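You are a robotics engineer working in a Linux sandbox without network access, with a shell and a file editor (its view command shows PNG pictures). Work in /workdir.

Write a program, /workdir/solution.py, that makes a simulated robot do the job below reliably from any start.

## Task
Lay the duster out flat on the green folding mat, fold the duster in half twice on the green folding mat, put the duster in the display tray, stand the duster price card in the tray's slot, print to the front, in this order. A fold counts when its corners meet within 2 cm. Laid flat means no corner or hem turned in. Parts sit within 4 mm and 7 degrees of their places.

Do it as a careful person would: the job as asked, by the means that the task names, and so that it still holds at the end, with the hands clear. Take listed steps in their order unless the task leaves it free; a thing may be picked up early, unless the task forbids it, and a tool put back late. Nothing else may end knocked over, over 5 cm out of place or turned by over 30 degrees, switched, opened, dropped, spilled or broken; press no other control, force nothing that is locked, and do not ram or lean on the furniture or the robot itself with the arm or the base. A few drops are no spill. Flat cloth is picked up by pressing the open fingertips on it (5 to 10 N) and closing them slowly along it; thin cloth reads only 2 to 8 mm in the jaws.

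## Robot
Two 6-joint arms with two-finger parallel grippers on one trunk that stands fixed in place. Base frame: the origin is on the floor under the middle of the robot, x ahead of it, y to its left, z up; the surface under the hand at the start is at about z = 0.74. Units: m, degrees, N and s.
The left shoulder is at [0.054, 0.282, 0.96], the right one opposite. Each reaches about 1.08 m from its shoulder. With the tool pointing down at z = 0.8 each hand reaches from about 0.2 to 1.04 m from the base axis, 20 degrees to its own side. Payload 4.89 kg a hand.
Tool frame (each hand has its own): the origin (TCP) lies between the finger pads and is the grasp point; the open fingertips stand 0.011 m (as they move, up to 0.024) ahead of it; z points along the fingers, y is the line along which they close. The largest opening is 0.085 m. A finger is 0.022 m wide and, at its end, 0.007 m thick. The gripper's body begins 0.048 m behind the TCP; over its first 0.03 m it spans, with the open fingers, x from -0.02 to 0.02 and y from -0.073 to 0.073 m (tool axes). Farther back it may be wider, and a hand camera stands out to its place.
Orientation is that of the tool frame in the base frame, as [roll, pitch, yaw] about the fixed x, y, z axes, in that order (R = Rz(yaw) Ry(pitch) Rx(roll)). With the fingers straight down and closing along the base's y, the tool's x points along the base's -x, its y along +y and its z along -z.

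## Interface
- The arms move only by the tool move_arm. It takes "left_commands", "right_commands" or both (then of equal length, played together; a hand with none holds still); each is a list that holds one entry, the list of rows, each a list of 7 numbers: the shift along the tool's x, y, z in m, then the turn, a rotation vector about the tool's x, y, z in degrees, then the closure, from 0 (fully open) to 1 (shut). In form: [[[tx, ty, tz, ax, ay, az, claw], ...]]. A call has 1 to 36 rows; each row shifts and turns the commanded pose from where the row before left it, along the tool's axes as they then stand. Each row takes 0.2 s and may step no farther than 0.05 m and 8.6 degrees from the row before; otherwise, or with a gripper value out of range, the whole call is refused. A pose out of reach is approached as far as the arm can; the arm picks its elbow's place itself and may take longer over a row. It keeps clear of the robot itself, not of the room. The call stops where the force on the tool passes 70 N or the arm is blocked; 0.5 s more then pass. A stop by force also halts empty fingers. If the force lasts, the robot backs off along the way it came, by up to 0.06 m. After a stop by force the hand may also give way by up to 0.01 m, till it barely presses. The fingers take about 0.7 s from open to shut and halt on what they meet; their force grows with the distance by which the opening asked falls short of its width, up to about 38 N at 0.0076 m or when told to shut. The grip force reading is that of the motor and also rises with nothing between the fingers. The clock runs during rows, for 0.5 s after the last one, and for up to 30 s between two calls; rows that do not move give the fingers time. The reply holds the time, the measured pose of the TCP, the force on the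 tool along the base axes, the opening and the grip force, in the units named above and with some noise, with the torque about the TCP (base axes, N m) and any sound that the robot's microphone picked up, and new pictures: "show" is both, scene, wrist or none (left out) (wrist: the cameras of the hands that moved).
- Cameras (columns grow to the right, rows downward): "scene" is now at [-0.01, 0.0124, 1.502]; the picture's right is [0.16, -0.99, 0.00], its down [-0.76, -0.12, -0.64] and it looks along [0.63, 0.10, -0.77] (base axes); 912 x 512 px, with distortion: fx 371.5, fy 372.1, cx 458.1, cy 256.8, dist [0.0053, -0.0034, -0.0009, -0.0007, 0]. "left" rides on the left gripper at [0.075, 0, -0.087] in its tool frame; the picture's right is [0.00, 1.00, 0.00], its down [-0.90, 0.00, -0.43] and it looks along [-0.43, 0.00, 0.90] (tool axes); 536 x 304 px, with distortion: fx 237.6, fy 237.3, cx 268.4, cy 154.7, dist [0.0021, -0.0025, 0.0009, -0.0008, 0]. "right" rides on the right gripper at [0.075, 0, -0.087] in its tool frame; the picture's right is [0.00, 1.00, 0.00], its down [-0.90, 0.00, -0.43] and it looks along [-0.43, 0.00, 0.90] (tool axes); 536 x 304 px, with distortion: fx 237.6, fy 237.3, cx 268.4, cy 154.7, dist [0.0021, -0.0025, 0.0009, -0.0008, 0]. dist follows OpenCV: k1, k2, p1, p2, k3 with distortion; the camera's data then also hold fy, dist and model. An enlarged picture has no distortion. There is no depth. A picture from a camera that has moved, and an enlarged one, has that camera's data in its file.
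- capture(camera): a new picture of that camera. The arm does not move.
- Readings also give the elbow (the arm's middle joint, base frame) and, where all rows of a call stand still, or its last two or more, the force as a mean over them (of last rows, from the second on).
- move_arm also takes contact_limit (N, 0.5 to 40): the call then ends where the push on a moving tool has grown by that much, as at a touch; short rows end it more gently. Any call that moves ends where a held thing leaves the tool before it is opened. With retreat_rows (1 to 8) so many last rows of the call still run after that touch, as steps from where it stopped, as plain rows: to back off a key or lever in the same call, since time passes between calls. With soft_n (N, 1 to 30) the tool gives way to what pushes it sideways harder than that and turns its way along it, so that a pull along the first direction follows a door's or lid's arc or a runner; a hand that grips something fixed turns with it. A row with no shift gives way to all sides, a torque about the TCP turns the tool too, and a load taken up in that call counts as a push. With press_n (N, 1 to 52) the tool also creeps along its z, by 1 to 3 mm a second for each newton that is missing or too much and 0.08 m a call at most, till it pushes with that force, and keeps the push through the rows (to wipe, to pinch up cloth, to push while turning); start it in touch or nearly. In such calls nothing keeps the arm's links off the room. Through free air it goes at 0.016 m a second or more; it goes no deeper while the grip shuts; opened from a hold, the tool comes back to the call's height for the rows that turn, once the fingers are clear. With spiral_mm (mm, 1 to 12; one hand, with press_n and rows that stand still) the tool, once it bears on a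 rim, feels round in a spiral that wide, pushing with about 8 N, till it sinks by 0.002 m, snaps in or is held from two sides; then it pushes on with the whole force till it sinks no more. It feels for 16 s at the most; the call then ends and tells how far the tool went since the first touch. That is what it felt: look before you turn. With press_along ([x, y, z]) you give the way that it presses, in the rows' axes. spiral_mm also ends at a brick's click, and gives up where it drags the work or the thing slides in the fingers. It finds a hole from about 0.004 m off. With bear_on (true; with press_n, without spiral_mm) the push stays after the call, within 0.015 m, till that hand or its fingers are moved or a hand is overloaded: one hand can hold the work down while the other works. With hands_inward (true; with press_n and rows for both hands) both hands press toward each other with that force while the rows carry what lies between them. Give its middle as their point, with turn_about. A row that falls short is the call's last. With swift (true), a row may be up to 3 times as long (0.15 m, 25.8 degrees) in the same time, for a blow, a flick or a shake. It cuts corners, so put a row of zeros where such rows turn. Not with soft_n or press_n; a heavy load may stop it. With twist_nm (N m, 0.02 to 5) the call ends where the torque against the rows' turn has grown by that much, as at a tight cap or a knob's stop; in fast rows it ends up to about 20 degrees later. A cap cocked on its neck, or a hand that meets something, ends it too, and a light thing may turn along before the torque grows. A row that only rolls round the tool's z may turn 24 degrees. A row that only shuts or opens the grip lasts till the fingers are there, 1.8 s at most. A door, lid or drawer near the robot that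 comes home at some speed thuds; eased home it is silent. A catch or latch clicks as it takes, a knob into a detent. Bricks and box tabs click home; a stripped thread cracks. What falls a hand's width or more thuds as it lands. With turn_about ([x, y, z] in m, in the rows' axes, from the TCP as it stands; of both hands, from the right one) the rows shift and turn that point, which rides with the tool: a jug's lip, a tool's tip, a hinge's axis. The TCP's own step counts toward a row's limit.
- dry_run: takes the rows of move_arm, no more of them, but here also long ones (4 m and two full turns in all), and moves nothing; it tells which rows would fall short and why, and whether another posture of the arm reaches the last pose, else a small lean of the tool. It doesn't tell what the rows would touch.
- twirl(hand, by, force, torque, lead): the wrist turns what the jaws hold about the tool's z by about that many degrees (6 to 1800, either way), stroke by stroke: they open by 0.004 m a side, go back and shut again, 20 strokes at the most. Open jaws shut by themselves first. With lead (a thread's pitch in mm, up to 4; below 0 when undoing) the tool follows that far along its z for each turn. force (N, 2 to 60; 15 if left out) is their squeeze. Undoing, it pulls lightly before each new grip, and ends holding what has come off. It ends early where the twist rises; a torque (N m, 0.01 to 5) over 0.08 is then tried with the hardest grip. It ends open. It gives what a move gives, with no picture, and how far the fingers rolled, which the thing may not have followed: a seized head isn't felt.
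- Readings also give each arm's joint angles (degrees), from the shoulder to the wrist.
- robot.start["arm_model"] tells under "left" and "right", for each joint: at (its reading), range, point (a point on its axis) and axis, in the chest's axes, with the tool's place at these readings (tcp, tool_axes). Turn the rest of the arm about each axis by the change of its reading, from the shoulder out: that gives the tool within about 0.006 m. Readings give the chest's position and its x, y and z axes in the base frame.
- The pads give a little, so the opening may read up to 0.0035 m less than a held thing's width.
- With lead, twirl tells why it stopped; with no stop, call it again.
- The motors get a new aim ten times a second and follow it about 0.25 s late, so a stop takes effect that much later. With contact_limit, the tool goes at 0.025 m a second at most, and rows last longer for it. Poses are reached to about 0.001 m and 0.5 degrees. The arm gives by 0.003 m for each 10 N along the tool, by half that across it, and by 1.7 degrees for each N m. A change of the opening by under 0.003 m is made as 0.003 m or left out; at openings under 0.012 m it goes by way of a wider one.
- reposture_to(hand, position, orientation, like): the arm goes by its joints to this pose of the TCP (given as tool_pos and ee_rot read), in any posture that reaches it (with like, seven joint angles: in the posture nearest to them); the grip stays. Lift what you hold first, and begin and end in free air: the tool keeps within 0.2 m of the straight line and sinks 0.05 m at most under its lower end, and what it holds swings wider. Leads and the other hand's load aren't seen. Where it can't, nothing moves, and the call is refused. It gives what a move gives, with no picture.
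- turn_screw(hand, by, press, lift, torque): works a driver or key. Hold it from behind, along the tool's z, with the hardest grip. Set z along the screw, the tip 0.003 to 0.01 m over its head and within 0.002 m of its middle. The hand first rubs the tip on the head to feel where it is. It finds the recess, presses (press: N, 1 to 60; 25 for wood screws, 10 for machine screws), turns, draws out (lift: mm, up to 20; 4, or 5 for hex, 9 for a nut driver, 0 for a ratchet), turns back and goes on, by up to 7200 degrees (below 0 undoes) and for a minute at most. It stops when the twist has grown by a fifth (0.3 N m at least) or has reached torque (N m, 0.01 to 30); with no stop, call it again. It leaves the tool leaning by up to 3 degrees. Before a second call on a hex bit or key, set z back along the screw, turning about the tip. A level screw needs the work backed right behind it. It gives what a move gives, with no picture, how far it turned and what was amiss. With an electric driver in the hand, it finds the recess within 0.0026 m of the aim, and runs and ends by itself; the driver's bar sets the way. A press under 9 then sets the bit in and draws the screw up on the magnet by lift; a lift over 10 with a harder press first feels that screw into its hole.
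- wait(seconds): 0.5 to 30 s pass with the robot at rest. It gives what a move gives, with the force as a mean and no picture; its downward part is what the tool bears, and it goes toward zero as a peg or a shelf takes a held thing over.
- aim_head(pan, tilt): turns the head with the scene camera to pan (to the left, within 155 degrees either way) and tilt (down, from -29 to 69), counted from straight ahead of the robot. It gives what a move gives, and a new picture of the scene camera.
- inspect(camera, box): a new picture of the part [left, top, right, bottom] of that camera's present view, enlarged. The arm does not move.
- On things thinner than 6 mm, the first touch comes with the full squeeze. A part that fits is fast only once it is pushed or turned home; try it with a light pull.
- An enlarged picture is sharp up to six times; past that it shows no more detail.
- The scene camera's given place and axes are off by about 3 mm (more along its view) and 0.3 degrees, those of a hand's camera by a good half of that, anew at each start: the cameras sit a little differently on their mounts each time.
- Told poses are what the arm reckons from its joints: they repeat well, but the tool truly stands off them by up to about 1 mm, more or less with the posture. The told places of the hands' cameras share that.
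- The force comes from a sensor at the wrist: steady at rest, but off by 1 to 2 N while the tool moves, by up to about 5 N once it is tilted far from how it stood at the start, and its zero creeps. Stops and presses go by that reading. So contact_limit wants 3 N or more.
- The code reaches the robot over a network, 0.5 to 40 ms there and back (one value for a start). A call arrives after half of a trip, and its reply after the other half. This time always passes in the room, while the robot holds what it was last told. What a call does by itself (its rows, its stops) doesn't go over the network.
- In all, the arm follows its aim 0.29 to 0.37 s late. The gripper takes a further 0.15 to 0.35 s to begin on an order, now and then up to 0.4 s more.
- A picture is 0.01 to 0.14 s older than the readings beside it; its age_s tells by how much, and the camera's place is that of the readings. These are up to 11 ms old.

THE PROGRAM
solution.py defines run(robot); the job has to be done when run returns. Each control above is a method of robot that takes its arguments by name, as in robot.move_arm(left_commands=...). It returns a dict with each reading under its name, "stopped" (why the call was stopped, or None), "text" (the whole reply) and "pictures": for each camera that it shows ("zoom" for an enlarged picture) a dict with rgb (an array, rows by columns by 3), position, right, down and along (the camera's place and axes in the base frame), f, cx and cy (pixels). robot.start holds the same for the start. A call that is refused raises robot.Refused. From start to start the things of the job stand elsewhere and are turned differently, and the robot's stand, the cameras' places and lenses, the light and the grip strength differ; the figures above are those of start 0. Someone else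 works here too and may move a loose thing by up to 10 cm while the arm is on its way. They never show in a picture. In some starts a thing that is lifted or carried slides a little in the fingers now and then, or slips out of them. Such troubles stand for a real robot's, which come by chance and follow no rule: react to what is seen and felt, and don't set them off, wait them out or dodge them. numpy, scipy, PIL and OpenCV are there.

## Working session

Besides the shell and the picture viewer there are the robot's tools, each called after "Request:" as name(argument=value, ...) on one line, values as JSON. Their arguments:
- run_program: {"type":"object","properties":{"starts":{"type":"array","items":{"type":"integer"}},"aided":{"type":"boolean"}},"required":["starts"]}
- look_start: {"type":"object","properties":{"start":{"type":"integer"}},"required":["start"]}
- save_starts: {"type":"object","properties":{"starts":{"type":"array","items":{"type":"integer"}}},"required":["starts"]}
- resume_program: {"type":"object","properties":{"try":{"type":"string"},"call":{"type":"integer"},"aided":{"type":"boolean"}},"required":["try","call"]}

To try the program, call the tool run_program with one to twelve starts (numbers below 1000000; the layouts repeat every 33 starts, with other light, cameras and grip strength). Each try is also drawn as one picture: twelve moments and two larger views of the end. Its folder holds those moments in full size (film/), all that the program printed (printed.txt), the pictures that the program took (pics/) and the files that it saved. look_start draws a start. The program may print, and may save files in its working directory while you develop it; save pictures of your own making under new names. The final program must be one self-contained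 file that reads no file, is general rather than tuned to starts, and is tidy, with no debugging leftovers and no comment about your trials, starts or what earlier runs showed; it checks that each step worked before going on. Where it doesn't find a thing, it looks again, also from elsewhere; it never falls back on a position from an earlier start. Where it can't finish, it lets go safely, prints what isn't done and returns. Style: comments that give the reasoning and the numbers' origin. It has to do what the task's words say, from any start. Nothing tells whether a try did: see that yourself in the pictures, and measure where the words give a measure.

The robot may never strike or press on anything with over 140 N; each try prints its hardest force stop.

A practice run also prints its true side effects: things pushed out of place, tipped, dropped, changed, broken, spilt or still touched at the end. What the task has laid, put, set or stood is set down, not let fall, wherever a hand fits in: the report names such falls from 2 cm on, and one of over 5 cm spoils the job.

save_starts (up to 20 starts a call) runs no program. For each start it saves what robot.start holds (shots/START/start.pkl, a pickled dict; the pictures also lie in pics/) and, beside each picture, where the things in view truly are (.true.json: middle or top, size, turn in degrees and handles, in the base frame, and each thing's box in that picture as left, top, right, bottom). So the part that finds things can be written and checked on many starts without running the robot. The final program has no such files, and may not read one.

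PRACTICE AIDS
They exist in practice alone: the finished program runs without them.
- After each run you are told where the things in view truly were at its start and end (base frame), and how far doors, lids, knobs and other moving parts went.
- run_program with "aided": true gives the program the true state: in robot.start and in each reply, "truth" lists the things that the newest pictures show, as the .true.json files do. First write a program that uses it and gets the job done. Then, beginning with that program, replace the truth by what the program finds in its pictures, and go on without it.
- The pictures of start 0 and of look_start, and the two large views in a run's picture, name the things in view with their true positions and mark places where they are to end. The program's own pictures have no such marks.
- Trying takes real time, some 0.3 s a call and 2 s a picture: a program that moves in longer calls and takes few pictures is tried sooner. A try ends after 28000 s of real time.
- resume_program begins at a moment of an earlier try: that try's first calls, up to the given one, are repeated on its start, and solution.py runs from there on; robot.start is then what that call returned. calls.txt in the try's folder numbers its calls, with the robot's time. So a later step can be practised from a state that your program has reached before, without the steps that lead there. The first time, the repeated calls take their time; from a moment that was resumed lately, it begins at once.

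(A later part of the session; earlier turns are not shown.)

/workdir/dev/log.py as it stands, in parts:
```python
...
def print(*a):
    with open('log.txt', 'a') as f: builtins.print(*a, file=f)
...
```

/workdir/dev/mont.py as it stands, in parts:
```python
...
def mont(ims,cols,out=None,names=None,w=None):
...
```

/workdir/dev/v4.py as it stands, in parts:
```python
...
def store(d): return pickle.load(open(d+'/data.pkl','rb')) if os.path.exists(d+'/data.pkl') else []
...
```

Request:
run_program(starts=[8,15,41,48,2,7,21,29,31,6,10,12], aided=true)

```text
start 8: the program ran to its end; ended at 701 s after 383 calls; force stops 0; side effects: du duster on the floor; picture: runs/066_start8/film.png
truly, at the start (base frame, m): duster middle [0.678, -0.558, 0.761], its own corners [[0.754, -0.514, 0.743], [0.636, -0.479, 0.743], [0.547, -0.58, 0.743], [0.772, -0.65, 0.742]], 37% lying open; green folding mat top [0.695, -0.453, 0.742], turned -180.0 degrees; tray top [0.355, -0.398, 0.744], turned -180.0 degrees; duster price card middle [0.357, -0.63, 0.782], turned -168.0 degrees; display tray middle [0.355, -0.404, 0.765], turned -180.0 degrees; card stand middle [0.357, -0.631, 0.752], turned -168.0 degrees
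truly, at the end (base frame, m): duster middle [0.528, -0.267, 0.012], its own corners [[0.561, -0.267, 0.001], [0.493, -0.142, 0.001], [0.401, -0.263, 0.001], [0.599, -0.258, 0.001]], 35% lying open; green folding mat top [0.695, -0.453, 0.742], turned -180.0 degrees; tray top [0.346, -0.393, 0.744], turned -180.0 degrees; duster price card middle [0.357, -0.63, 0.782], turned -168.0 degrees

start 15: the program ran to its end; ended at 412 s after 256 calls; force stops 0; side effects: none; picture: runs/066_start15/film.png
truly, at the start (base frame, m): duster middle [0.707, -0.527, 0.758], its own corners [[0.768, -0.453, 0.743], [0.647, -0.464, 0.743], [0.569, -0.583, 0.743], [0.837, -0.609, 0.742]], 43% lying open; green folding mat top [0.745, -0.403, 0.742], turned -180.0 degrees; tray top [0.405, -0.348, 0.744], turned -180.0 degrees; duster price card middle [0.435, -0.538, 0.782], turned 157.0 degrees; card stand middle [0.434, -0.539, 0.752], turned 157.0 degrees; display tray middle [0.405, -0.354, 0.765], turned -180.0 degrees
truly, at the end (base frame, m): duster middle [0.72, -0.381, 0.743], its own corners [[0.571, -0.217, 0.748], [0.56, -0.525, 0.753], [0.873, -0.542, 0.748], [0.875, -0.225, 0.743]], 100% lying open; green folding mat top [0.745, -0.403, 0.742], turned -180.0 degrees; tray top [0.404, -0.347, 0.744], turned -180.0 degrees; duster price card middle [0.435, -0.538, 0.782], turned 157.0 degrees

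start 41: the program ran to its end; ended at 670 s after 412 calls; force stops 0; side effects: none; picture: runs/066_start41/film.png
truly, at the start (base frame, m): duster middle [0.678, -0.558, 0.761], its own corners [[0.754, -0.514, 0.743], [0.636, -0.479, 0.743], [0.547, -0.58, 0.743], [0.772, -0.65, 0.742]], 37% lying open; green folding mat top [0.695, -0.453, 0.742], turned -180.0 degrees; tray top [0.355, -0.398, 0.744], turned -180.0 degrees; duster price card middle [0.357, -0.63, 0.782], turned -168.0 degrees; card stand middle [0.357, -0.631, 0.752], turned -168.0 degrees
truly, at the end (base frame, m): duster middle [0.67, -0.449, 0.751], its own corners [[0.581, -0.281, 0.743], [0.527, -0.489, 0.744], [0.77, -0.518, 0.743], [0.622, -0.435, 0.75]], 46% lying open; green folding mat top [0.695, -0.453, 0.742], turned -180.0 degrees; tray top [0.349, -0.394, 0.744], turned -180.0 degrees; duster price card middle [0.357, -0.63, 0.782], turned -168.0 degrees; display tray middle [0.349, -0.401, 0.765], turned -180.0 degrees; price ticket middle [1.01, -0.427, 0.808], turned -180.0 degrees; travel bottle middle [0.98, -0.333, 0.793], turned 152.0 degrees; card stand middle [0.357, -0.631, 0.752], turned -168.0 degrees; price ticket middle [1.096, -0.427, 0.808], turned -180.0 degrees; travel bottle middle [1.055, -0.318, 0.793], turned 165.0 degrees; travel bottle middle [1.13, -0.333, 0.793], turned -140.0 degrees; price ticket middle [1.182, -0.427, 0.809], turned -180.0 degrees

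start 48: the program ran to its end; ended at 316 s after 237 calls; force stops 0; side effects: du duster on the floor; picture: runs/066_start48/film.png
truly, at the start (base frame, m): duster middle [0.707, -0.528, 0.758], its own corners [[0.768, -0.453, 0.743], [0.647, -0.465, 0.743], [0.568, -0.583, 0.743], [0.836, -0.609, 0.742]], 43% lying open; green folding mat top [0.745, -0.403, 0.742], turned -180.0 degrees; tray top [0.405, -0.348, 0.744], turned -180.0 degrees; duster price card middle [0.434, -0.538, 0.782], turned 157.0 degrees; card stand middle [0.434, -0.539, 0.752], turned 157.0 degrees; display tray middle [0.405, -0.354, 0.765], turned -180.0 degrees
truly, at the end (base frame, m): duster middle [0.689, -0.18, 0.011], its own corners [[0.79, -0.024, 0.001], [0.81, -0.27, 0.002], [0.589, -0.199, 0.009], [0.523, -0.138, 0.001]], 53% lying open; green folding mat top [0.745, -0.403, 0.742], turned -180.0 degrees; tray top [0.405, -0.348, 0.744], turned -180.0 degrees; duster price card middle [0.434, -0.538, 0.782], turned 157.0 degrees

start 2: the program ran to its end; ended at 749 s after 420 calls; force stops 0; side effects: none; picture: runs/066_start2/film.png
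truly, at the start (base frame, m): duster middle [0.822, 0.109, 0.759], its own corners [[0.817, 0.201, 0.743], [0.739, 0.115, 0.743], [0.775, -0.041, 0.743], [0.933, 0.146, 0.743]], 40% lying open; green folding mat top [0.741, 0.171, 0.742], turned -135.0 degrees; tray top [0.462, -0.03, 0.744], turned -135.0 degrees; duster price card middle [0.655, -0.168, 0.782], turned -154.0 degrees; card stand middle [0.656, -0.169, 0.752], turned -154.0 degrees; display tray middle [0.466, -0.035, 0.765], turned -135.0 degrees; travel bottle middle [0.858, 0.457, 0.793], turned -163.0 degrees; price ticket middle [0.946, 0.412, 0.808], turned -135.0 degrees; travel bottle middle [0.9, 0.521, 0.793], turned -150.0 degrees
truly, at the end (base frame, m): duster middle [0.653, 0.113, 0.744], its own corners [[0.819, 0.055, 0.749], [0.594, 0.278, 0.743], [0.584, 0.273, 0.743], [0.818, 0.056, 0.743]], 52% lying open; green folding mat top [0.741, 0.171, 0.742], turned -135.0 degrees; tray top [0.462, -0.03, 0.744], turned -135.0 degrees; duster price card middle [0.655, -0.168, 0.782], turned -154.0 degrees; card stand middle [0.656, -0.169, 0.752], turned -154.0 degrees; display tray middle [0.466, -0.035, 0.765], turned -135.0 degrees

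start 7: the program ran to its end; ended at 407 s after 242 calls; force stops 0; side effects: none; picture: runs/066_start7/film.png
truly, at the start (base frame, m): duster middle [0.889, 0.183, 0.762], its own corners [[0.894, 0.261, 0.743], [0.796, 0.173, 0.747], [0.814, 0.096, 0.743], [1.024, 0.197, 0.743]], 36% lying open; green folding mat top [0.776, 0.206, 0.742], turned -135.0 degrees; tray top [0.497, 0.005, 0.744], turned -135.0 degrees; duster price card middle [0.801, -0.122, 0.782], turned -144.0 degrees; display tray middle [0.502, 0.001, 0.765], turned -135.0 degrees; card stand middle [0.801, -0.122, 0.752], turned -144.0 degrees; travel bottle middle [0.893, 0.493, 0.793], turned -163.0 degrees
truly, at the end (base frame, m): duster middle [0.49, 0.015, 0.748], its own corners [[0.588, 0.015, 0.745], [0.596, 0.018, 0.745], [0.598, 0.014, 0.746], [0.596, 0.012, 0.75]], 27% lying open; green folding mat top [0.776, 0.206, 0.742], turned -135.0 degrees; tray top [0.497, 0.005, 0.744], turned -135.0 degrees; duster price card middle [0.58, -0.077, 0.808], turned -135.0 degrees; display tray middle [0.502, 0.001, 0.765], turned -135.0 degrees

start 21: the program ran to its end; ended at 432 s after 253 calls; force stops 0; side effects: none; picture: runs/066_start21/film.png
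truly, at the start (base frame, m): duster middle [0.776, 0.111, 0.758], its own corners [[0.771, 0.201, 0.743], [0.69, 0.124, 0.743], [0.672, -0.011, 0.741], [0.883, 0.097, 0.767]], 34% lying open; green folding mat top [0.776, 0.206, 0.742], turned -135.0 degrees; tray top [0.497, 0.005, 0.744], turned -135.0 degrees; duster price card middle [0.808, -0.112, 0.782], turned -166.0 degrees; travel bottle middle [0.893, 0.493, 0.793], turned -163.0 degrees; price ticket middle [0.981, 0.447, 0.808], turned -135.0 degrees; travel bottle middle [0.936, 0.556, 0.793], turned -150.0 degrees; price ticket middle [1.042, 0.508, 0.808], turned -135.0 degrees; travel bottle middle [0.999, 0.599, 0.793], turned -95.0 degrees
truly, at the end (base frame, m): duster middle [0.492, 0.016, 0.748], its own corners [[0.59, 0.018, 0.745], [0.597, 0.012, 0.746], [0.599, 0.014, 0.748], [0.597, 0.013, 0.75]], 27% lying open; green folding mat top [0.776, 0.206, 0.742], turned -135.0 degrees; tray top [0.497, 0.005, 0.744], turned -135.0 degrees; duster price card middle [0.579, -0.077, 0.808], turned -135.0 degrees; display tray middle [0.502, 0.001, 0.765], turned -135.0 degrees

start 29: the program ran to its end; ended at 778 s after 454 calls; force stops 0; side effects: none; picture: runs/066_start29/film.png
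truly, at the start (base frame, m): duster middle [0.777, 0.102, 0.761], its own corners [[0.753, 0.193, 0.743], [0.712, 0.078, 0.754], [0.738, -0.035, 0.743], [0.876, 0.162, 0.743]], 34% lying open; green folding mat top [0.741, 0.171, 0.742], turned -135.0 degrees; tray top [0.462, -0.03, 0.744], turned -135.0 degrees; duster price card middle [0.746, -0.186, 0.782], turned -117.0 degrees; travel bottle middle [0.858, 0.457, 0.793], turned -163.0 degrees; card stand middle [0.747, -0.187, 0.752], turned -117.0 degrees; price ticket middle [0.946, 0.412, 0.808], turned -135.0 degrees; travel bottle middle [0.9, 0.521, 0.793], turned -150.0 degrees; display tray middle [0.466, -0.035, 0.765], turned -135.0 degrees; price ticket middle [1.007, 0.473, 0.808], turned -135.0 degrees; travel bottle middle [0.964, 0.564, 0.793], turned -95.0 degrees
truly, at the end (base frame, m): duster middle [0.451, -0.022, 0.748], its own corners [[0.555, -0.02, 0.747], [0.559, -0.022, 0.749], [0.558, -0.019, 0.755], [0.55, -0.022, 0.745]], 27% lying open; green folding mat top [0.741, 0.171, 0.742], turned -135.0 degrees; tray top [0.462, -0.03, 0.744], turned -135.0 degrees; duster price card middle [0.545, -0.112, 0.808], turned -135.0 degrees; card stand middle [0.746, -0.186, 0.752], turned -116.0 degrees; display tray middle [0.466, -0.035, 0.765], turned -135.0 degrees

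start 31: the program ran to its end; ended at 531 s after 307 calls; force stops 0; side effects: none; picture: runs/066_start31/film.png
truly, at the start (base frame, m): duster middle [0.86, 0.166, 0.761], its own corners [[0.848, 0.268, 0.745], [0.767, 0.133, 0.743], [0.778, 0.098, 0.762], [0.985, 0.194, 0.743]], 32% lying open; green folding mat top [0.776, 0.206, 0.742], turned -135.0 degrees; tray top [0.497, 0.005, 0.744], turned -135.0 degrees; duster price card middle [0.764, -0.145, 0.782], turned -104.0 degrees; display tray middle [0.502, 0.001, 0.765], turned -135.0 degrees; card stand middle [0.765, -0.145, 0.752], turned -104.0 degrees
truly, at the end (base frame, m): duster middle [0.486, 0.011, 0.75], its own corners [[0.579, 0.014, 0.745], [0.591, 0.006, 0.745], [0.596, 0.006, 0.746], [0.591, 0.002, 0.748]], 27% lying open; green folding mat top [0.776, 0.206, 0.742], turned -135.0 degrees; tray top [0.497, 0.005, 0.744], turned -135.0 degrees; duster price card middle [0.579, -0.076, 0.808], turned -135.0 degrees; display tray middle [0.502, 0.001, 0.765], turned -135.0 degrees

start 6: the program ran to its end; ended at 736 s after 409 calls; force stops 0; side effects: none; picture: runs/066_start6/film.png
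truly, at the start (base frame, m): duster middle [0.755, 0.097, 0.759], its own corners [[0.742, 0.19, 0.743], [0.664, 0.1, 0.743], [0.69, -0.025, 0.743], [0.857, 0.095, 0.743]], 40% lying open; green folding mat top [0.741, 0.171, 0.742], turned -135.0 degrees; tray top [0.462, -0.03, 0.744], turned -135.0 degrees; duster price card middle [0.722, -0.192, 0.782], turned -155.0 degrees; travel bottle middle [0.858, 0.457, 0.793], turned -163.0 degrees; travel bottle middle [0.9, 0.521, 0.793], turned -150.0 degrees; price ticket middle [0.946, 0.412, 0.808], turned -135.0 degrees; display tray middle [0.466, -0.035, 0.765], turned -135.0 degrees; card stand middle [0.722, -0.193, 0.752], turned -155.0 degrees; travel bottle middle [0.964, 0.564, 0.793], turned -95.0 degrees; price ticket middle [1.007, 0.473, 0.808], turned -135.0 degrees
truly, at the end (base frame, m): duster middle [0.655, 0.113, 0.744], its own corners [[0.819, 0.052, 0.743], [0.598, 0.274, 0.743], [0.594, 0.277, 0.745], [0.818, 0.055, 0.744]], 53% lying open; green folding mat top [0.741, 0.171, 0.742], turned -135.0 degrees; tray top [0.462, -0.03, 0.744], turned -135.0 degrees; duster price card middle [0.722, -0.192, 0.782], turned -155.0 degrees; card stand middle [0.722, -0.193, 0.752], turned -155.0 degrees; display tray middle [0.466, -0.035, 0.765], turned -135.0 degrees

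start 10: the program ran to its end; ended at 340 s after 218 calls; force stops 0; side effects: none; picture: runs/066_start10/film.png
truly, at the start (base frame, m): duster middle [0.812, 0.047, 0.76], its own corners [[0.79, 0.128, 0.743], [0.717, 0.027, 0.768], [0.735, -0.073, 0.743], [0.92, 0.047, 0.741]], 40% lying open; green folding mat top [0.741, 0.171, 0.742], turned -135.0 degrees; tray top [0.462, -0.03, 0.744], turned -135.0 degrees; duster price card middle [0.578, -0.171, 0.782], turned -136.0 degrees; travel bottle middle [0.858, 0.457, 0.793], turned -163.0 degrees; card stand middle [0.579, -0.171, 0.752], turned -136.0 degrees; price ticket middle [0.946, 0.412, 0.808], turned -135.0 degrees; travel bottle middle [0.9, 0.521, 0.793], turned -150.0 degrees; price ticket middle [1.007, 0.473, 0.808], turned -135.0 degrees; travel bottle middle [0.964, 0.564, 0.793], turned -95.0 degrees; display tray middle [0.466, -0.035, 0.765], turned -135.0 degrees
truly, at the end (base frame, m): duster middle [0.455, -0.025, 0.748], its own corners [[0.559, -0.025, 0.747], [0.563, -0.028, 0.753], [0.562, -0.028, 0.756], [0.554, -0.028, 0.745]], 26% lying open; green folding mat top [0.741, 0.171, 0.742], turned -135.0 degrees; tray top [0.462, -0.03, 0.744], turned -135.0 degrees; duster price card middle [0.544, -0.111, 0.808], turned -135.0 degrees; display tray middle [0.466, -0.035, 0.765], turned -135.0 degrees; card stand middle [0.579, -0.171, 0.752], turned -136.0 degrees

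start 12: the program ran to its end; ended at 326 s after 207 calls; force stops 0; side effects: none; picture: runs/066_start12/film.png
truly, at the start (base frame, m): duster middle [0.821, 0.101, 0.761], its own corners [[0.837, 0.181, 0.743], [0.735, 0.122, 0.743], [0.738, -0.026, 0.743], [0.965, 0.127, 0.743]], 38% lying open; green folding mat top [0.741, 0.171, 0.742], turned -135.0 degrees; tray top [0.462, -0.03, 0.744], turned -135.0 degrees; duster price card middle [0.636, -0.174, 0.782], turned -129.0 degrees; card stand middle [0.637, -0.175, 0.752], turned -129.0 degrees; display tray middle [0.466, -0.035, 0.765], turned -135.0 degrees; travel bottle middle [0.858, 0.457, 0.793], turned -163.0 degrees; price ticket middle [0.946, 0.412, 0.808], turned -135.0 degrees
truly, at the end (base frame, m): duster middle [0.451, -0.022, 0.748], its own corners [[0.557, -0.02, 0.747], [0.559, -0.025, 0.751], [0.559, -0.023, 0.754], [0.548, -0.018, 0.745]], 27% lying open; green folding mat top [0.741, 0.171, 0.742], turned -135.0 degrees; tray top [0.462, -0.03, 0.744], turned -135.0 degrees; duster price card middle [0.543, -0.113, 0.808], turned -135.0 degrees; display tray middle [0.466, -0.035, 0.765], turned -135.0 degrees
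```

```bash
cd /workdir; python3 dev/sm.py 66
```

```text
2: 0:N/0.37 UP 1:N/0.83 OFFf 2:N/0.8 PULL 3:N/0.98 OFFs 4:N/0.82 PULL 5:0/1.0 PAT 6:0/1.01 STEP0 7:1/0.51[4,6] STEP1 8:1/0.51[5,10] 9:N/0.34[183,4,165,23] SHAKE 10:N/0.32 UP 11:N/0.49 UP 12:N/0.65 UP 13:N/0.58 UP 14:N/0.62 UP 15:N/0.84 OFFf 16:N/0.71 PULL 17:N/0.84 OFFs 18:N/0.89 PULL 19:0/1.0 PAT 20:0/1.0 STEP0 NOT DONE: THE  END t 748.7 real 2638

6: 0:N/0.38 UP 1:N/0.7 OFFf 2:N/0.77 PULL 3:N/0.94 OFFs 4:N/0.81 PULL 5:0/0.99 PAT 6:0/0.99 STEP0 7:1/0.5[7,14] STEP1 8:1/0.5[4,18] 9:N/0.24<26> SHAKE 10:N/0.32[30,89] UP 11:N/0.37 UP 12:N/0.43 UP 13:N/0.87 OFFf 14:N/0.76 PULL 15:N/0.98 OFFs 16:N/0.81 PULL 17:N/0.98 OFFs 18:N/0.82 PULL 19:0/0.99 PAT 20:0/0.99 STEP0 NOT DONE: THE  END t 735.7 real 2623

7: 0:N/0.33 UP 1:N/0.82 OFFf 2:N/0.78 PULL 3:N/0.96 OFFs 4:N/0.83 PULL 5:0/0.98 PAT 6:0/0.99 STEP0 7:1/0.51[6,9] STEP1 8:1/0.5[2,9] 9:2/0.25<11> g10 PAT 10:2/0.25<11> g9 STEP2 11:N/0.05<9> TRAY:2/0.25<9> g7 PAT 12:N/0.05<10> TRAY:2/0.25<10> g8 tap [ -0.203  0.69 -20.8 ] THE DUSTER LIE END t 406.9 real 1184

8: 0:N/0.35 UP FETCH 1:N/0.35 UP 2:N/0.38 UP !the duster slipped from the fingers! 3:N/0.24[166,65,50,146] UP 4:N/0.71 OFFf !the duster could not be pinched up! 5:N/0.25 UP 6:N/0.49 UP 7:N/0.9 PULL 8:N/0.93 PULL 9:N/0.93 OFFf !the hands could not follow their way! 10:N/0.2[112,114,22,134] UP FETCH 11:N/0.28 UP 12:N/0.38 SHAKE 13:N/0.25[174,159,42,58] UP !a place is out of the left hand's reach! 14:N/0.18[17,171] UP !a place is out of the left hand's reach! 15:N/0.16[50,165] UP !the duster could not be pinched up! 16:none[142,152,198,39] !the duster is nowhere to be seen! 17:none[142,152,198,39] !the duster is nowhere to be seen! 18:none[142,152,198,39] !the duster is nowhere to be seen! 19:none[142,152,198,39] !the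 duster is nowhere to be seen! NOT DONE: THE  END t 700.9 real 2414

10: 0:N/0.38 UP 1:N/0.82 OFFf 2:N/0.8 PULL 3:0/1.0 PAT 4:0/1.0 STEP0 5:1/0.5[3,11] STEP1 6:1/0.5[5,13] 7:2/0.26<16> g6 PAT 8:2/0.26<13> g6 STEP2 9:none<13> TRAY:2/0.25<13> g2 PAT 10:none<14> TRAY:2/0.25<14> g3 tap [ -0.789  0.157 -15.957] THE DUSTER LIE END t 340.4 real 1145

12: 0:N/0.34 UP 1:N/0.84 OFFf 2:N/0.8 PULL 3:0/1.0 PAT 4:0/1.0 STEP0 5:1/0.5[2,8] STEP1 6:1/0.5[6,11] 7:2/0.26<18> g11 PAT 8:2/0.26<18> g10 STEP2 9:N/0.04<15> TRAY:2/0.25<15> g2 PAT 10:N/0.04<15> TRAY:2/0.25<15> g3 tap [-0.628 -0.003 -3.984] spiral [ 0.415 -2.062 -22.284] THE DUSTER LIE END t 326.1 real 1120

15: 0:N/0.4 UP FETCH 1:N/0.32 UP 2:N/0.87 PULL 3:N/0.95 PULL 4:N/0.95 OFFf 5:N/0.79 PULL 6:N/0.97 PULL 7:N/0.96 OFFs !the left hand cannot get at the duster th! 8:N/0.96 OFFs !the left hand cannot get at the duster th! 9:N/0.96 OFFs !the left hand cannot get at the duster th! 10:N/0.96 SHAKE 11:N/0.26[168,57,75,157] UP 12:N/0.62 UP 13:0/0.95 PULL 14:N/0.95 PULL 15:N/0.96 OFFf 16:N/0.77 PULL 17:N/0.97 OFFs !the left hand cannot get at the duster th! 18:N/0.97 OFFs !the left hand cannot get at the duster th! 19:N/0.97 OFFs !the left hand cannot get at the duster th! NOT DONE: THE  END t 411.8 real 1195

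21: 0:N/0.34 UP 1:N/0.73 OFFf 2:N/0.7 PULL 3:N/0.88 OFFs 4:N/0.82 PULL 5:0/1.01 PAT 6:0/1.01 STEP0 7:1/0.51[3,4] STEP1 8:1/0.51[6,7] 9:2/0.26<11> g12 PAT 10:2/0.26<10> g11 STEP2 11:N/0.04<9> TRAY:2/0.26<9> g7 PAT 12:N/0.04<10> TRAY:2/0.26<10> g8 tap [0.154 0.66 1.  ] spiral [ 0.507  0.165 -17.  ] THE DUSTER LIE END t 432.1 real 1436

29: 0:N/0.32 UP 1:N/0.65 UP 2:N/0.55 UP 3:N/0.56 UP 4:N/0.62 UP 5:N/0.61 UP 6:N/0.65 SHAKE 7:N/0.35 UP 8:N/0.41 UP 9:N/0.83 OFFf 10:N/0.81 PULL 11:0/1.0 PAT 12:0/1.0 STEP0 13:1/0.5[7,9] STEP1 14:1/0.5[5,12] 15:2/0.26<14> g10 PAT 16:2/0.26<14> g8 STEP2 17:none<12> TRAY:2/0.25<12> g3 PAT 18:N/0.04<13> TRAY:2/0.26<13> g3 tap [-0.565 0.679 0.978] spiral [ -0.424  0.113 -17.322] !the card is not in the fingers! !the card is not in the fingers! !the card is not in the fingers! !the card is not in the fingers! !the card is not in the fingers! NOT DONE: THE  END t 777.8 real 2383

31: 0:N/0.31[41,156] UP 1:N/0.45 UP 2:N/0.34 UP 3:N/0.69 OFFf 4:N/0.65 PULL 5:N/0.78 OFFs 6:N/0.7 PULL 7:0/0.99 PAT 8:0/0.99 STEP0 9:1/0.5[5,9] STEP1 10:1/0.5[3,10] 11:2/0.26<16> g15 STEP2again 12:2/0.26<13> g13 PAT 13:2/0.26<12> g11 STEP2 14:none<18> TRAY:2/0.25<18> g9 PAT 15:N/0.04<19> TRAY:2/0.25<19> g7 tap [ -0.265 -0.344 -17.85 ] THE DUSTER LIE END t 530.5 real 1750

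41: 0:N/0.35 UP FETCH 1:N/0.34 UP 2:N/0.36 UP 3:N/0.31 UP 4:N/0.36 UP !a place is out of the left hand's reach! 5:N/0.14 UP 6:N/0.45 UP 7:N/0.78 PULL 8:N/0.83 PULL 9:N/0.85 OFFf 10:N/0.82 PULL 11:N/0.95 OFFs 12:N/0.68 PULL 13:N/0.94 OFFs 14:N/0.75 PULL 15:N/0.86 OFFs !the left hand cannot get at the duster th! 16:N/0.86 SHAKE 17:N/0.25 UP 18:N/0.51 UP FETCH 19:N/0.43 UP NOT DONE: THE  END t 669.6 real 2192

48: 0:N/0.4 UP FETCH 1:N/0.3 UP 2:N/0.77 PULL 3:N/0.88 PULL 4:N/0.87 OFFf 5:N/0.77 PULL 6:N/0.96 OFFs !the left hand cannot get at the duster th! 7:N/0.96 OFFs !the left hand cannot get at the duster th! 8:N/0.96 OFFs !the left hand cannot get at the duster th! 9:N/0.96 SHAKE 10:N/0.25 UP !the duster no longer lies where it was se! 11:N/0.25 UP !a place is out of the left hand's reach! 12:none !the duster is nowhere to be seen! 13:none !the duster is nowhere to be seen! 14:none !the duster is nowhere to be seen! 15:none !the duster is nowhere to be seen! 16:none !the duster is nowhere to be seen! 17:none !the duster is nowhere to be seen! 18:none !the duster is nowhere to be seen! 19:none !the duster is nowhere to be seen! NOT DONE: THE  END t 316.1 real 853
```

```bash
cd /workdir; grep -n -A22 "STEP 1" runs/066_start2/log.txt | cut -c1-260 | head -30; grep -n -A22 "STEP 1" runs/066_start6/log.txt | cut -c1-260| head -30; tail -32 runs/066_start29/log.txt | cut -c1-220; cd dev; cat v9.py
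```

```text
44:STEP 1 
45-  bare 0.001 0
46-  offset [-2 -1] 0.001
47-  pressed [np.float64(3.0)] [np.float64(2.6)]
48-SURVEY 40 call 147 t 254.3 folds 1 area 0.51 at [107 -20] 0.0 sides [157 317 157 315] bows [2 1 2 3] | open 0.54 top 10 true [  5 316  10 306]
49-  bare 0.009 0
50- stance ('left', 181, array([30.,  0.]))
51-  offset [-1  0] 0.001
52- squeeze [0.0024]
53-  offset [-12   1] 0.005
54- squeeze [0.002]
55-  offset [-12  -1] 0.048
56- squeeze [0.0136]
57- taut -0.1 0.121:1.8
58-SURVEY 48 call 181 t 321.5 folds None area 0.34 at [100 -53] -2.0 sides [135 218 187 146] bows [ 6 56 21  4] | open 0.35 top 37 true [183   4 165  23]
59-SHAKE
60- stance ('left', 75, array([0., 0.]))
61-  offset [-1  1] 0.001
62- squeeze [0.0029]
63-SURVEY 52 call 195 t 357.5 folds None area 0.32 at [37 33] 32.0 sides [338  19 326  45] bows [73  2 36  6] | open 0.34 top 58 true [193 167 265  95]
64-UP
65- stance ('left', 154, array([0., 0.])) ('right', -127, array([0., 0.]))
66-  offset [-5 -2] 0.006
44:STEP 1 
45-  bare 0.001 0
46-  offset [-2  0] 0.0
47-  pressed [np.float64(2.6)] [np.float64(2.8)]
48-SURVEY 40 call 156 t 247.5 folds 1 area 0.5 at [108 -18] 0.0 sides [154 315 155 314] bows [3 1 2 3] | open 0.52 top 13 true [  4 315  18 305]
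49-  bare 0.01 0
50- stance ('left', 180, array([30., -0.]))
51-  offset [-1 -1] 0.001
52- squeeze [0.0035]
53-  offset [-12   4] 0.003
54- squeeze [0.0019]
55-  offset [-16  -3] 0.078
56- squeeze [0.0032]
57- taut 0.1 0.097:0.1 0.107:2.8 0.104:0.9
58-SURVEY 48 call 190 t 309.9 folds None area 0.24 at [101 -72] -7.0 sides [135 156 157 150] bows [3 8 4 8] | open 0.25 top 38 true [ 7 14 26 17] GAP 26 [ 4 -4  1] [-3 -5  1] [-11   6   2] [10  3 16]
59-SHAKE
60- stance ('left', 40, array([0., 0.]))
61-  offset [2 0] 0.002
62- squeeze [0.0029]
63-SURVEY 52 call 204 t 344.3 folds None area 0.32 at [62 58] 33.0 sides [254  43 281 123] bows [17 13 42 19] | open 0.33 top 46 true [ 30 234  89 165]
64-UP
65- stance ('left', 268, array([0., 0.])) ('right', -156, array([0., 0.]))
66-  offset [-1 -8] 0.012
  gap 0.0027
PAT
  pressed [np.float64(6.9)] [np.float64(3.3)]
SURVEY 90 call 386 t 649.7 folds None area 0.04 at [279 -69] -14.0 sides [  4 161  40 155] bows [1 2 0 3] | open 0.27 top 19 true [ 5  7 13  6] GAP 13 [ 5 -3  3] [ 0 -1  5] [-2  3  7] [-3  1 13]
TRAY 91 call 388 t 649.7 folds 2 area 0.26 at [343 -74] 2.0 sides [155 156 157 154] bows [5 6 3 2] | open 0.27 top 19 true [ 5  7 13  6] GAP 13 [ 5 -3  3] [ 0 -1  5] [-2  3  7] [-3  1 13]
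  gap 0.0032
 stand Thing(at=array([0.25 , 0.257, 0.   ]), turn=np.float64(18.040611085584374)) (array([ 3.4, -0.8]), np.float64(0.0))
 face -0.0035 -0.013 -0.3 [0.099 0.073] [-5.252  0.873  0.   ]
 top -1.4 -0.3 0.02
  MOVE stopped in row 3 (right hand): the force on the tool changed by as much as was asked; the  [0.0852, 0.0012]
 tap [-0.565  0.679  0.978] stopped in row 3 (right hand): the force on the tool changed by as much as was asked; the commanded pose now lies on the row's line, as far along as the tool got
 spiral [ -0.424   0.113 -17.322] stopped in row 3 (right hand): it sank and bears again, or is held from two sides; the commanded pose is now the measured one t: 683.4
left_tool_pos: [0.4474, -0.0234, 0.9655]
left_ee_rot: [-179.9, 38.3, 135.2]
left_contact_force: [-0.8, 1.4, 1.3]
left_mean force: [-0.53, 1.31, 1.26]
left_torque: [-0.04, 0.01, -0.01]
left_gr
 stands -0.0058 0.0282 [0.097 0.054] 0.0 False
 stand Thing(at=array([0.252, 0.256, 0.   ]), turn=np.float64(19.16915294933156)) (array([5.3, 0.1]), np.float64(0.2))
Setback: the card is not in the fingers
 stand Thing(at=array([0.251, 0.256, 0.   ]), turn=np.float64(19.12859060070005)) (array([ 4.2, -0.1]), np.float64(0.1))
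Setback: the card is not in the fingers
 stand Thing(at=array([0.251, 0.256, 0.   ]), turn=np.float64(19.08050555648626)) (array([5. , 0.1]), np.float64(0.1))
Setback: the card is not in the fingers
 stand Thing(at=array([0.251, 0.256, 0.   ]), turn=np.float64(18.796106420647675)) (array([4.5, 0.4]), np.float64(-0.2))
Setback: the card is not in the fingers
 stand Thing(at=array([0.251, 0.256, 0.   ]), turn=np.float64(19.240186766771544)) (array([4.8, 0.2]), np.float64(0.2))
Setback: the card is not in the fingers
Not done: the card does not stand in the slot
CARD {'centre': [0.545, -0.112, 0.808], 'yaw': -135.0, 'tilt': 0}
END t 777.8 real 2383
from v4 import *
# v9 RUN starts idx/tags cols H : raw kept pictures of several starts
n=sys.argv[1]; sel=[int(x) for x in sys.argv[2].split(',')]; H=int(sys.argv[5]); ims=[];nm=[]
for s in sel:
    S=store(f'/workdir/runs/{int(n):03d}_start{s}')
    for k in sys.argv[3].split(','):
        try: ks=[int(k)]
        except ValueError: ks=[i for i,e in enumerate(S) if e['tag']==k]
        for k in ks:
            if not -len(S)<=k<len(S): continue
            im=np.ascontiguousarray(np.clip(S[k]['pic']['rgb'][...,::-1]*1.2,0,255).astype(np.uint8)); f=min(H/im.shape[0],1.4*H/im.shape[1]); ims.append(cv2.resize(im,None,fx=f,fy=f,interpolation=cv2.INTER_AREA)); nm.append(f"{s}/{k} {S[k]['tag']}")
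mont(ims,int(sys.argv[4]),'/workdir/view/v.png',nm)
```

```bash
cd /workdir/dev; python3 v4.py 66 6,7,8,9 4 2,6,31 0.0012
```

```text
(no output)
```

View /workdir/view/v.png

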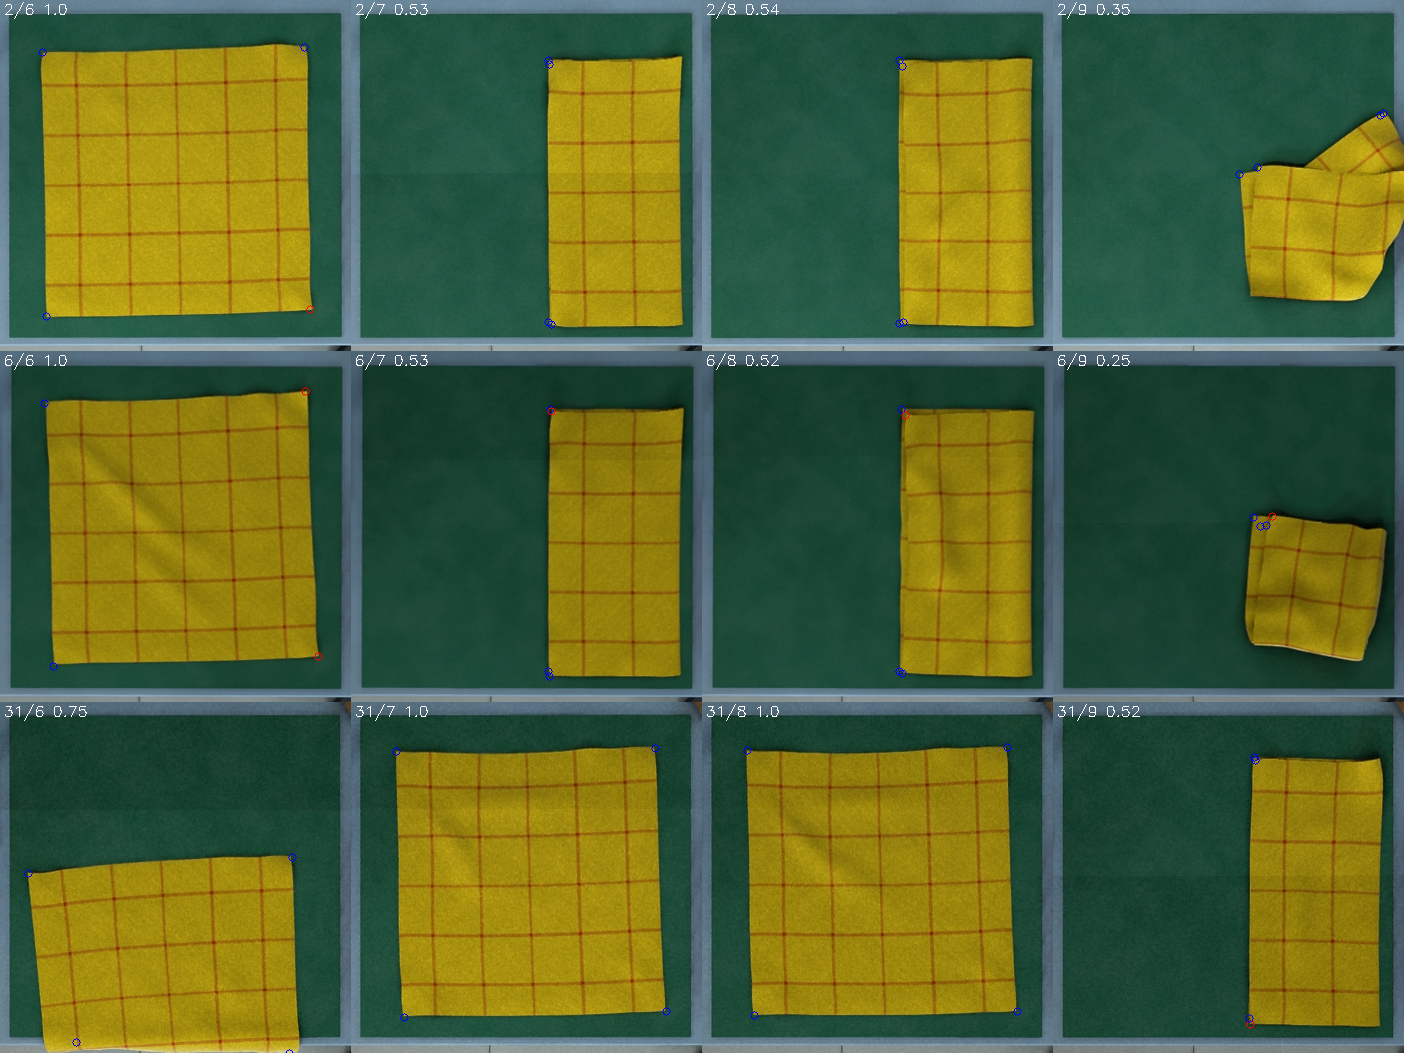

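```bash
cd /workdir; for s in 2 6 7 10 12 21 29 31; do echo -n "$s: "; awk '/STEP 1/{f=1} f&&/stance/{g=1} g&&/SURVEY/{exit} g{printf "%s |", $0}' runs/066_start$s/log.txt | sed 's/array//g' | cut -c1-250; echo; done; for s in 0 1 2 3 4 7 9 21 22 29 30 31; do echo -n "063 $s: "; awk '/STEP 1/{f=1} f&&/stance/{g=1} g&&/SURVEY/{exit} g{printf "%s |", $0}' runs/063_start$s/log.txt | sed 's/array//g' | cut -c1-250; echo; done; cd dev; python3 - <<'EOF'
from v4 import *
for s in (2,6,7,10):
    S=store(f'/workdir/runs/066_start{s}')
    print(s,[(i,e['tag'],e['t']) for i,e in enumerate(S) if 38<=i<48])
EOF
```

```text
2:  stance ('left', 181, ([30.,  0.])) |  offset [-1  0] 0.001 | squeeze [0.0024] |  offset [-12   1] 0.005 | squeeze [0.002] |  offset [-12  -1] 0.048 | squeeze [0.0136] | taut -0.1 0.121:1.8 |

6:  stance ('left', 180, ([30., -0.])) |  offset [-1 -1] 0.001 | squeeze [0.0035] |  offset [-12   4] 0.003 | squeeze [0.0019] |  offset [-16  -3] 0.078 | squeeze [0.0032] | taut 0.1 0.097:0.1 0.107:2.8 0.104:0.9 |

7:  stance ('left', 181, ([30.,  0.])) |  offset [3 2] 0.001 | squeeze [0.0032] |  offset [-1  1] 0.002 | squeeze [0.0044] | taut 0.0 0.131:0.9 |

10:  stance ('left', 180, ([30., -0.])) |  offset [1 1] 0.0 | squeeze [0.0067] |  offset [-2  3] 0.006 | squeeze [0.0041] | taut -0.1 0.131:0.2 0.140:2.0 0.140:1.8 |

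12:  stance ('left', 181, ([30.,  0.])) |  offset [4 3] 0.001 | squeeze [0.004] |  offset [-4 -1] 0.012 | squeeze [0.0036] | taut 0.0 0.128:3.1 0.127:1.9 |

21:  stance ('left', 180, ([30.,  0.])) |  offset [ 3 -1] 0.001 | squeeze [0.0034] |  offset [-10  -1] 0.002 | squeeze [0.0023] |  offset [-11  -1] 0.012 | squeeze [0.0053] | taut 0.7 0.105:0.7 0.116:1.1 0.124:3.2 0.123:1.6 |

29:  stance ('left', 180, ([30., -0.])) |  offset [-1  0] 0.0 | squeeze [0.0053] |  offset [-3 -2] 0.008 | squeeze [0.0043] | taut 0.1 0.130:0.7 |

31:  stance ('left', 179, ([30., -1.])) |  offset [ 1 -3] 0.0 | squeeze [0.0029] |  offset [2 1] 0.001 | squeeze [0.0048] | taut 0.8 0.132:1.9 |

063 0:  stance ('left', 180, ([30., -0.])) |  offset [-2 -1] 0.0 | squeeze [0.0056] | squeeze [0.0053] | taut 0.4 0.141:1.3 |

063 1:  stance ('left', 180, ([30., -0.])) |  offset [1 0] 0.001 | squeeze [0.0067] | squeeze [0.0053] | taut -0.3 0.138:0.3 |

063 2:  stance ('left', 181, ([30.,  0.])) |  offset [-1  0] 0.001 | squeeze [0.0044] | squeeze [0.0033] | taut 0.0 0.135:0.3 0.143:2.5 0.142:0.8 |

063 3:  stance ('left', 181, ([30.,  0.])) |  offset [-1 -1] 0.0 | squeeze [0.0043] | squeeze [0.0035] | taut 0.3 0.136:1.6 |

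063 4:  stance ('left', 178, ([30., -1.])) |  offset [1 1] 0.0 | squeeze [0.004] | squeeze [0.0032] | taut -0.3 0.139:1.2 |

063 7:  stance ('left', 180, ([30.,  0.])) |  offset [3 2] 0.0 | squeeze [0.0039] | squeeze [0.0032] | taut -0.2 0.139:2.5 0.138:1.1 |

063 9:  stance ('left', 179, ([30., -0.])) |  offset [ 1 -1] 0.0 | squeeze [0.0043] | squeeze [0.0056] | taut -0.3 0.140:0.6 |

063 21:  stance ('left', 180, ([30.,  0.])) |  offset [ 4 -1] 0.001 | squeeze [0.0034] | squeeze [0.0027] | taut 0.7 0.121:0.7 0.131:2.7 |

063 22:  stance ('left', 180, ([30.,  0.])) |  offset [-1  1] 0.001 | squeeze [0.0068] | squeeze [0.0052] | taut 0.3 0.137:0.7 |

063 29:  stance ('left', 180, ([30., -0.])) |  offset [-1 -1] 0.001 | squeeze [0.0031] | squeeze [0.0] | squeeze [0.0019] |Setback: the right hand did not get both layers |

063 30:  stance ('left', 180, ([30.,  0.])) |  offset [0 0] 0.0 | squeeze [0.0048] | squeeze [0.0048] | taut -0.0 0.138:0.4 |

063 31:  stance ('left', 182, ([30.,  1.])) |  offset [ 1 -3] 0.0 | squeeze [0.0029] | squeeze [0.0] | squeeze [0.0] |Setback: the right hand did not get both layers |

2 [(38, 'survey0', 254.3), (39, 'survey1', 254.3), (40, '', 258.7), (41, '', 275.1), (42, '', 289.5), (43, 'taken', 301.8), (44, 'hang2', 308.8), (45, 'beside', 321.5), (46, 'survey0', 321.5), (47, 'survey1', 321.5)]
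6 [(38, 'survey0', 247.5), (39, 'survey1', 247.5), (40, '', 251.6), (41, '', 262.5), (42, '', 275.7), (43, 'taken', 288.4), (44, 'hang2', 297.5), (45, 'beside', 309.9), (46, 'survey0', 309.9), (47, 'survey1', 309.9)]
7 [(38, 'survey0', 259.7), (39, 'survey1', 259.7), (40, '', 264.1), (41, '', 282.3), (42, 'taken', 295.9), (43, 'hang2', 302.6), (44, 'beside', 315.1), (45, 'survey0', 315.1), (46, 'survey1', 315.1), (47, 'beside', 326.4)]
10 [(38, 'beside', 268.4), (39, 'survey0', 268.4), (40, 'survey1', 268.4), (41, '', 272.7), (42, '', 272.7), (43, '', 285.1), (44, 'beside', 297.4), (45, 'survey0', 297.4), (46, 'survey1', 297.4), (47, 'tray', 297.4)]
```

```bash
cd /workdir/dev; python3 - <<'EOF'
from v4 import *
ims=[];nm=[]
for s in (2,6,21,7):
    S=store(f'/workdir/runs/066_start{s}')
    t=[i for i,e in enumerate(S) if e['tag']=='taken'][0]
    f=max(i for i,e in enumerate(S[:t]) if e['tag']=='survey1')
    ks=list(range(f+2,t+1)); ks=ks+[ks[-1]]*(3-len(ks))
    for k in ks:
        im=np.ascontiguousarray(np.clip(S[k]['pic']['rgb'][...,::-1]*1.2,0,255).astype(np.uint8)); ims.append(im); nm.append(f"{s}/{k} {S[k]['tag']}")
mont(ims,3,'/workdir/view/v.png',nm)
EOF
```

```text
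(no output)
```

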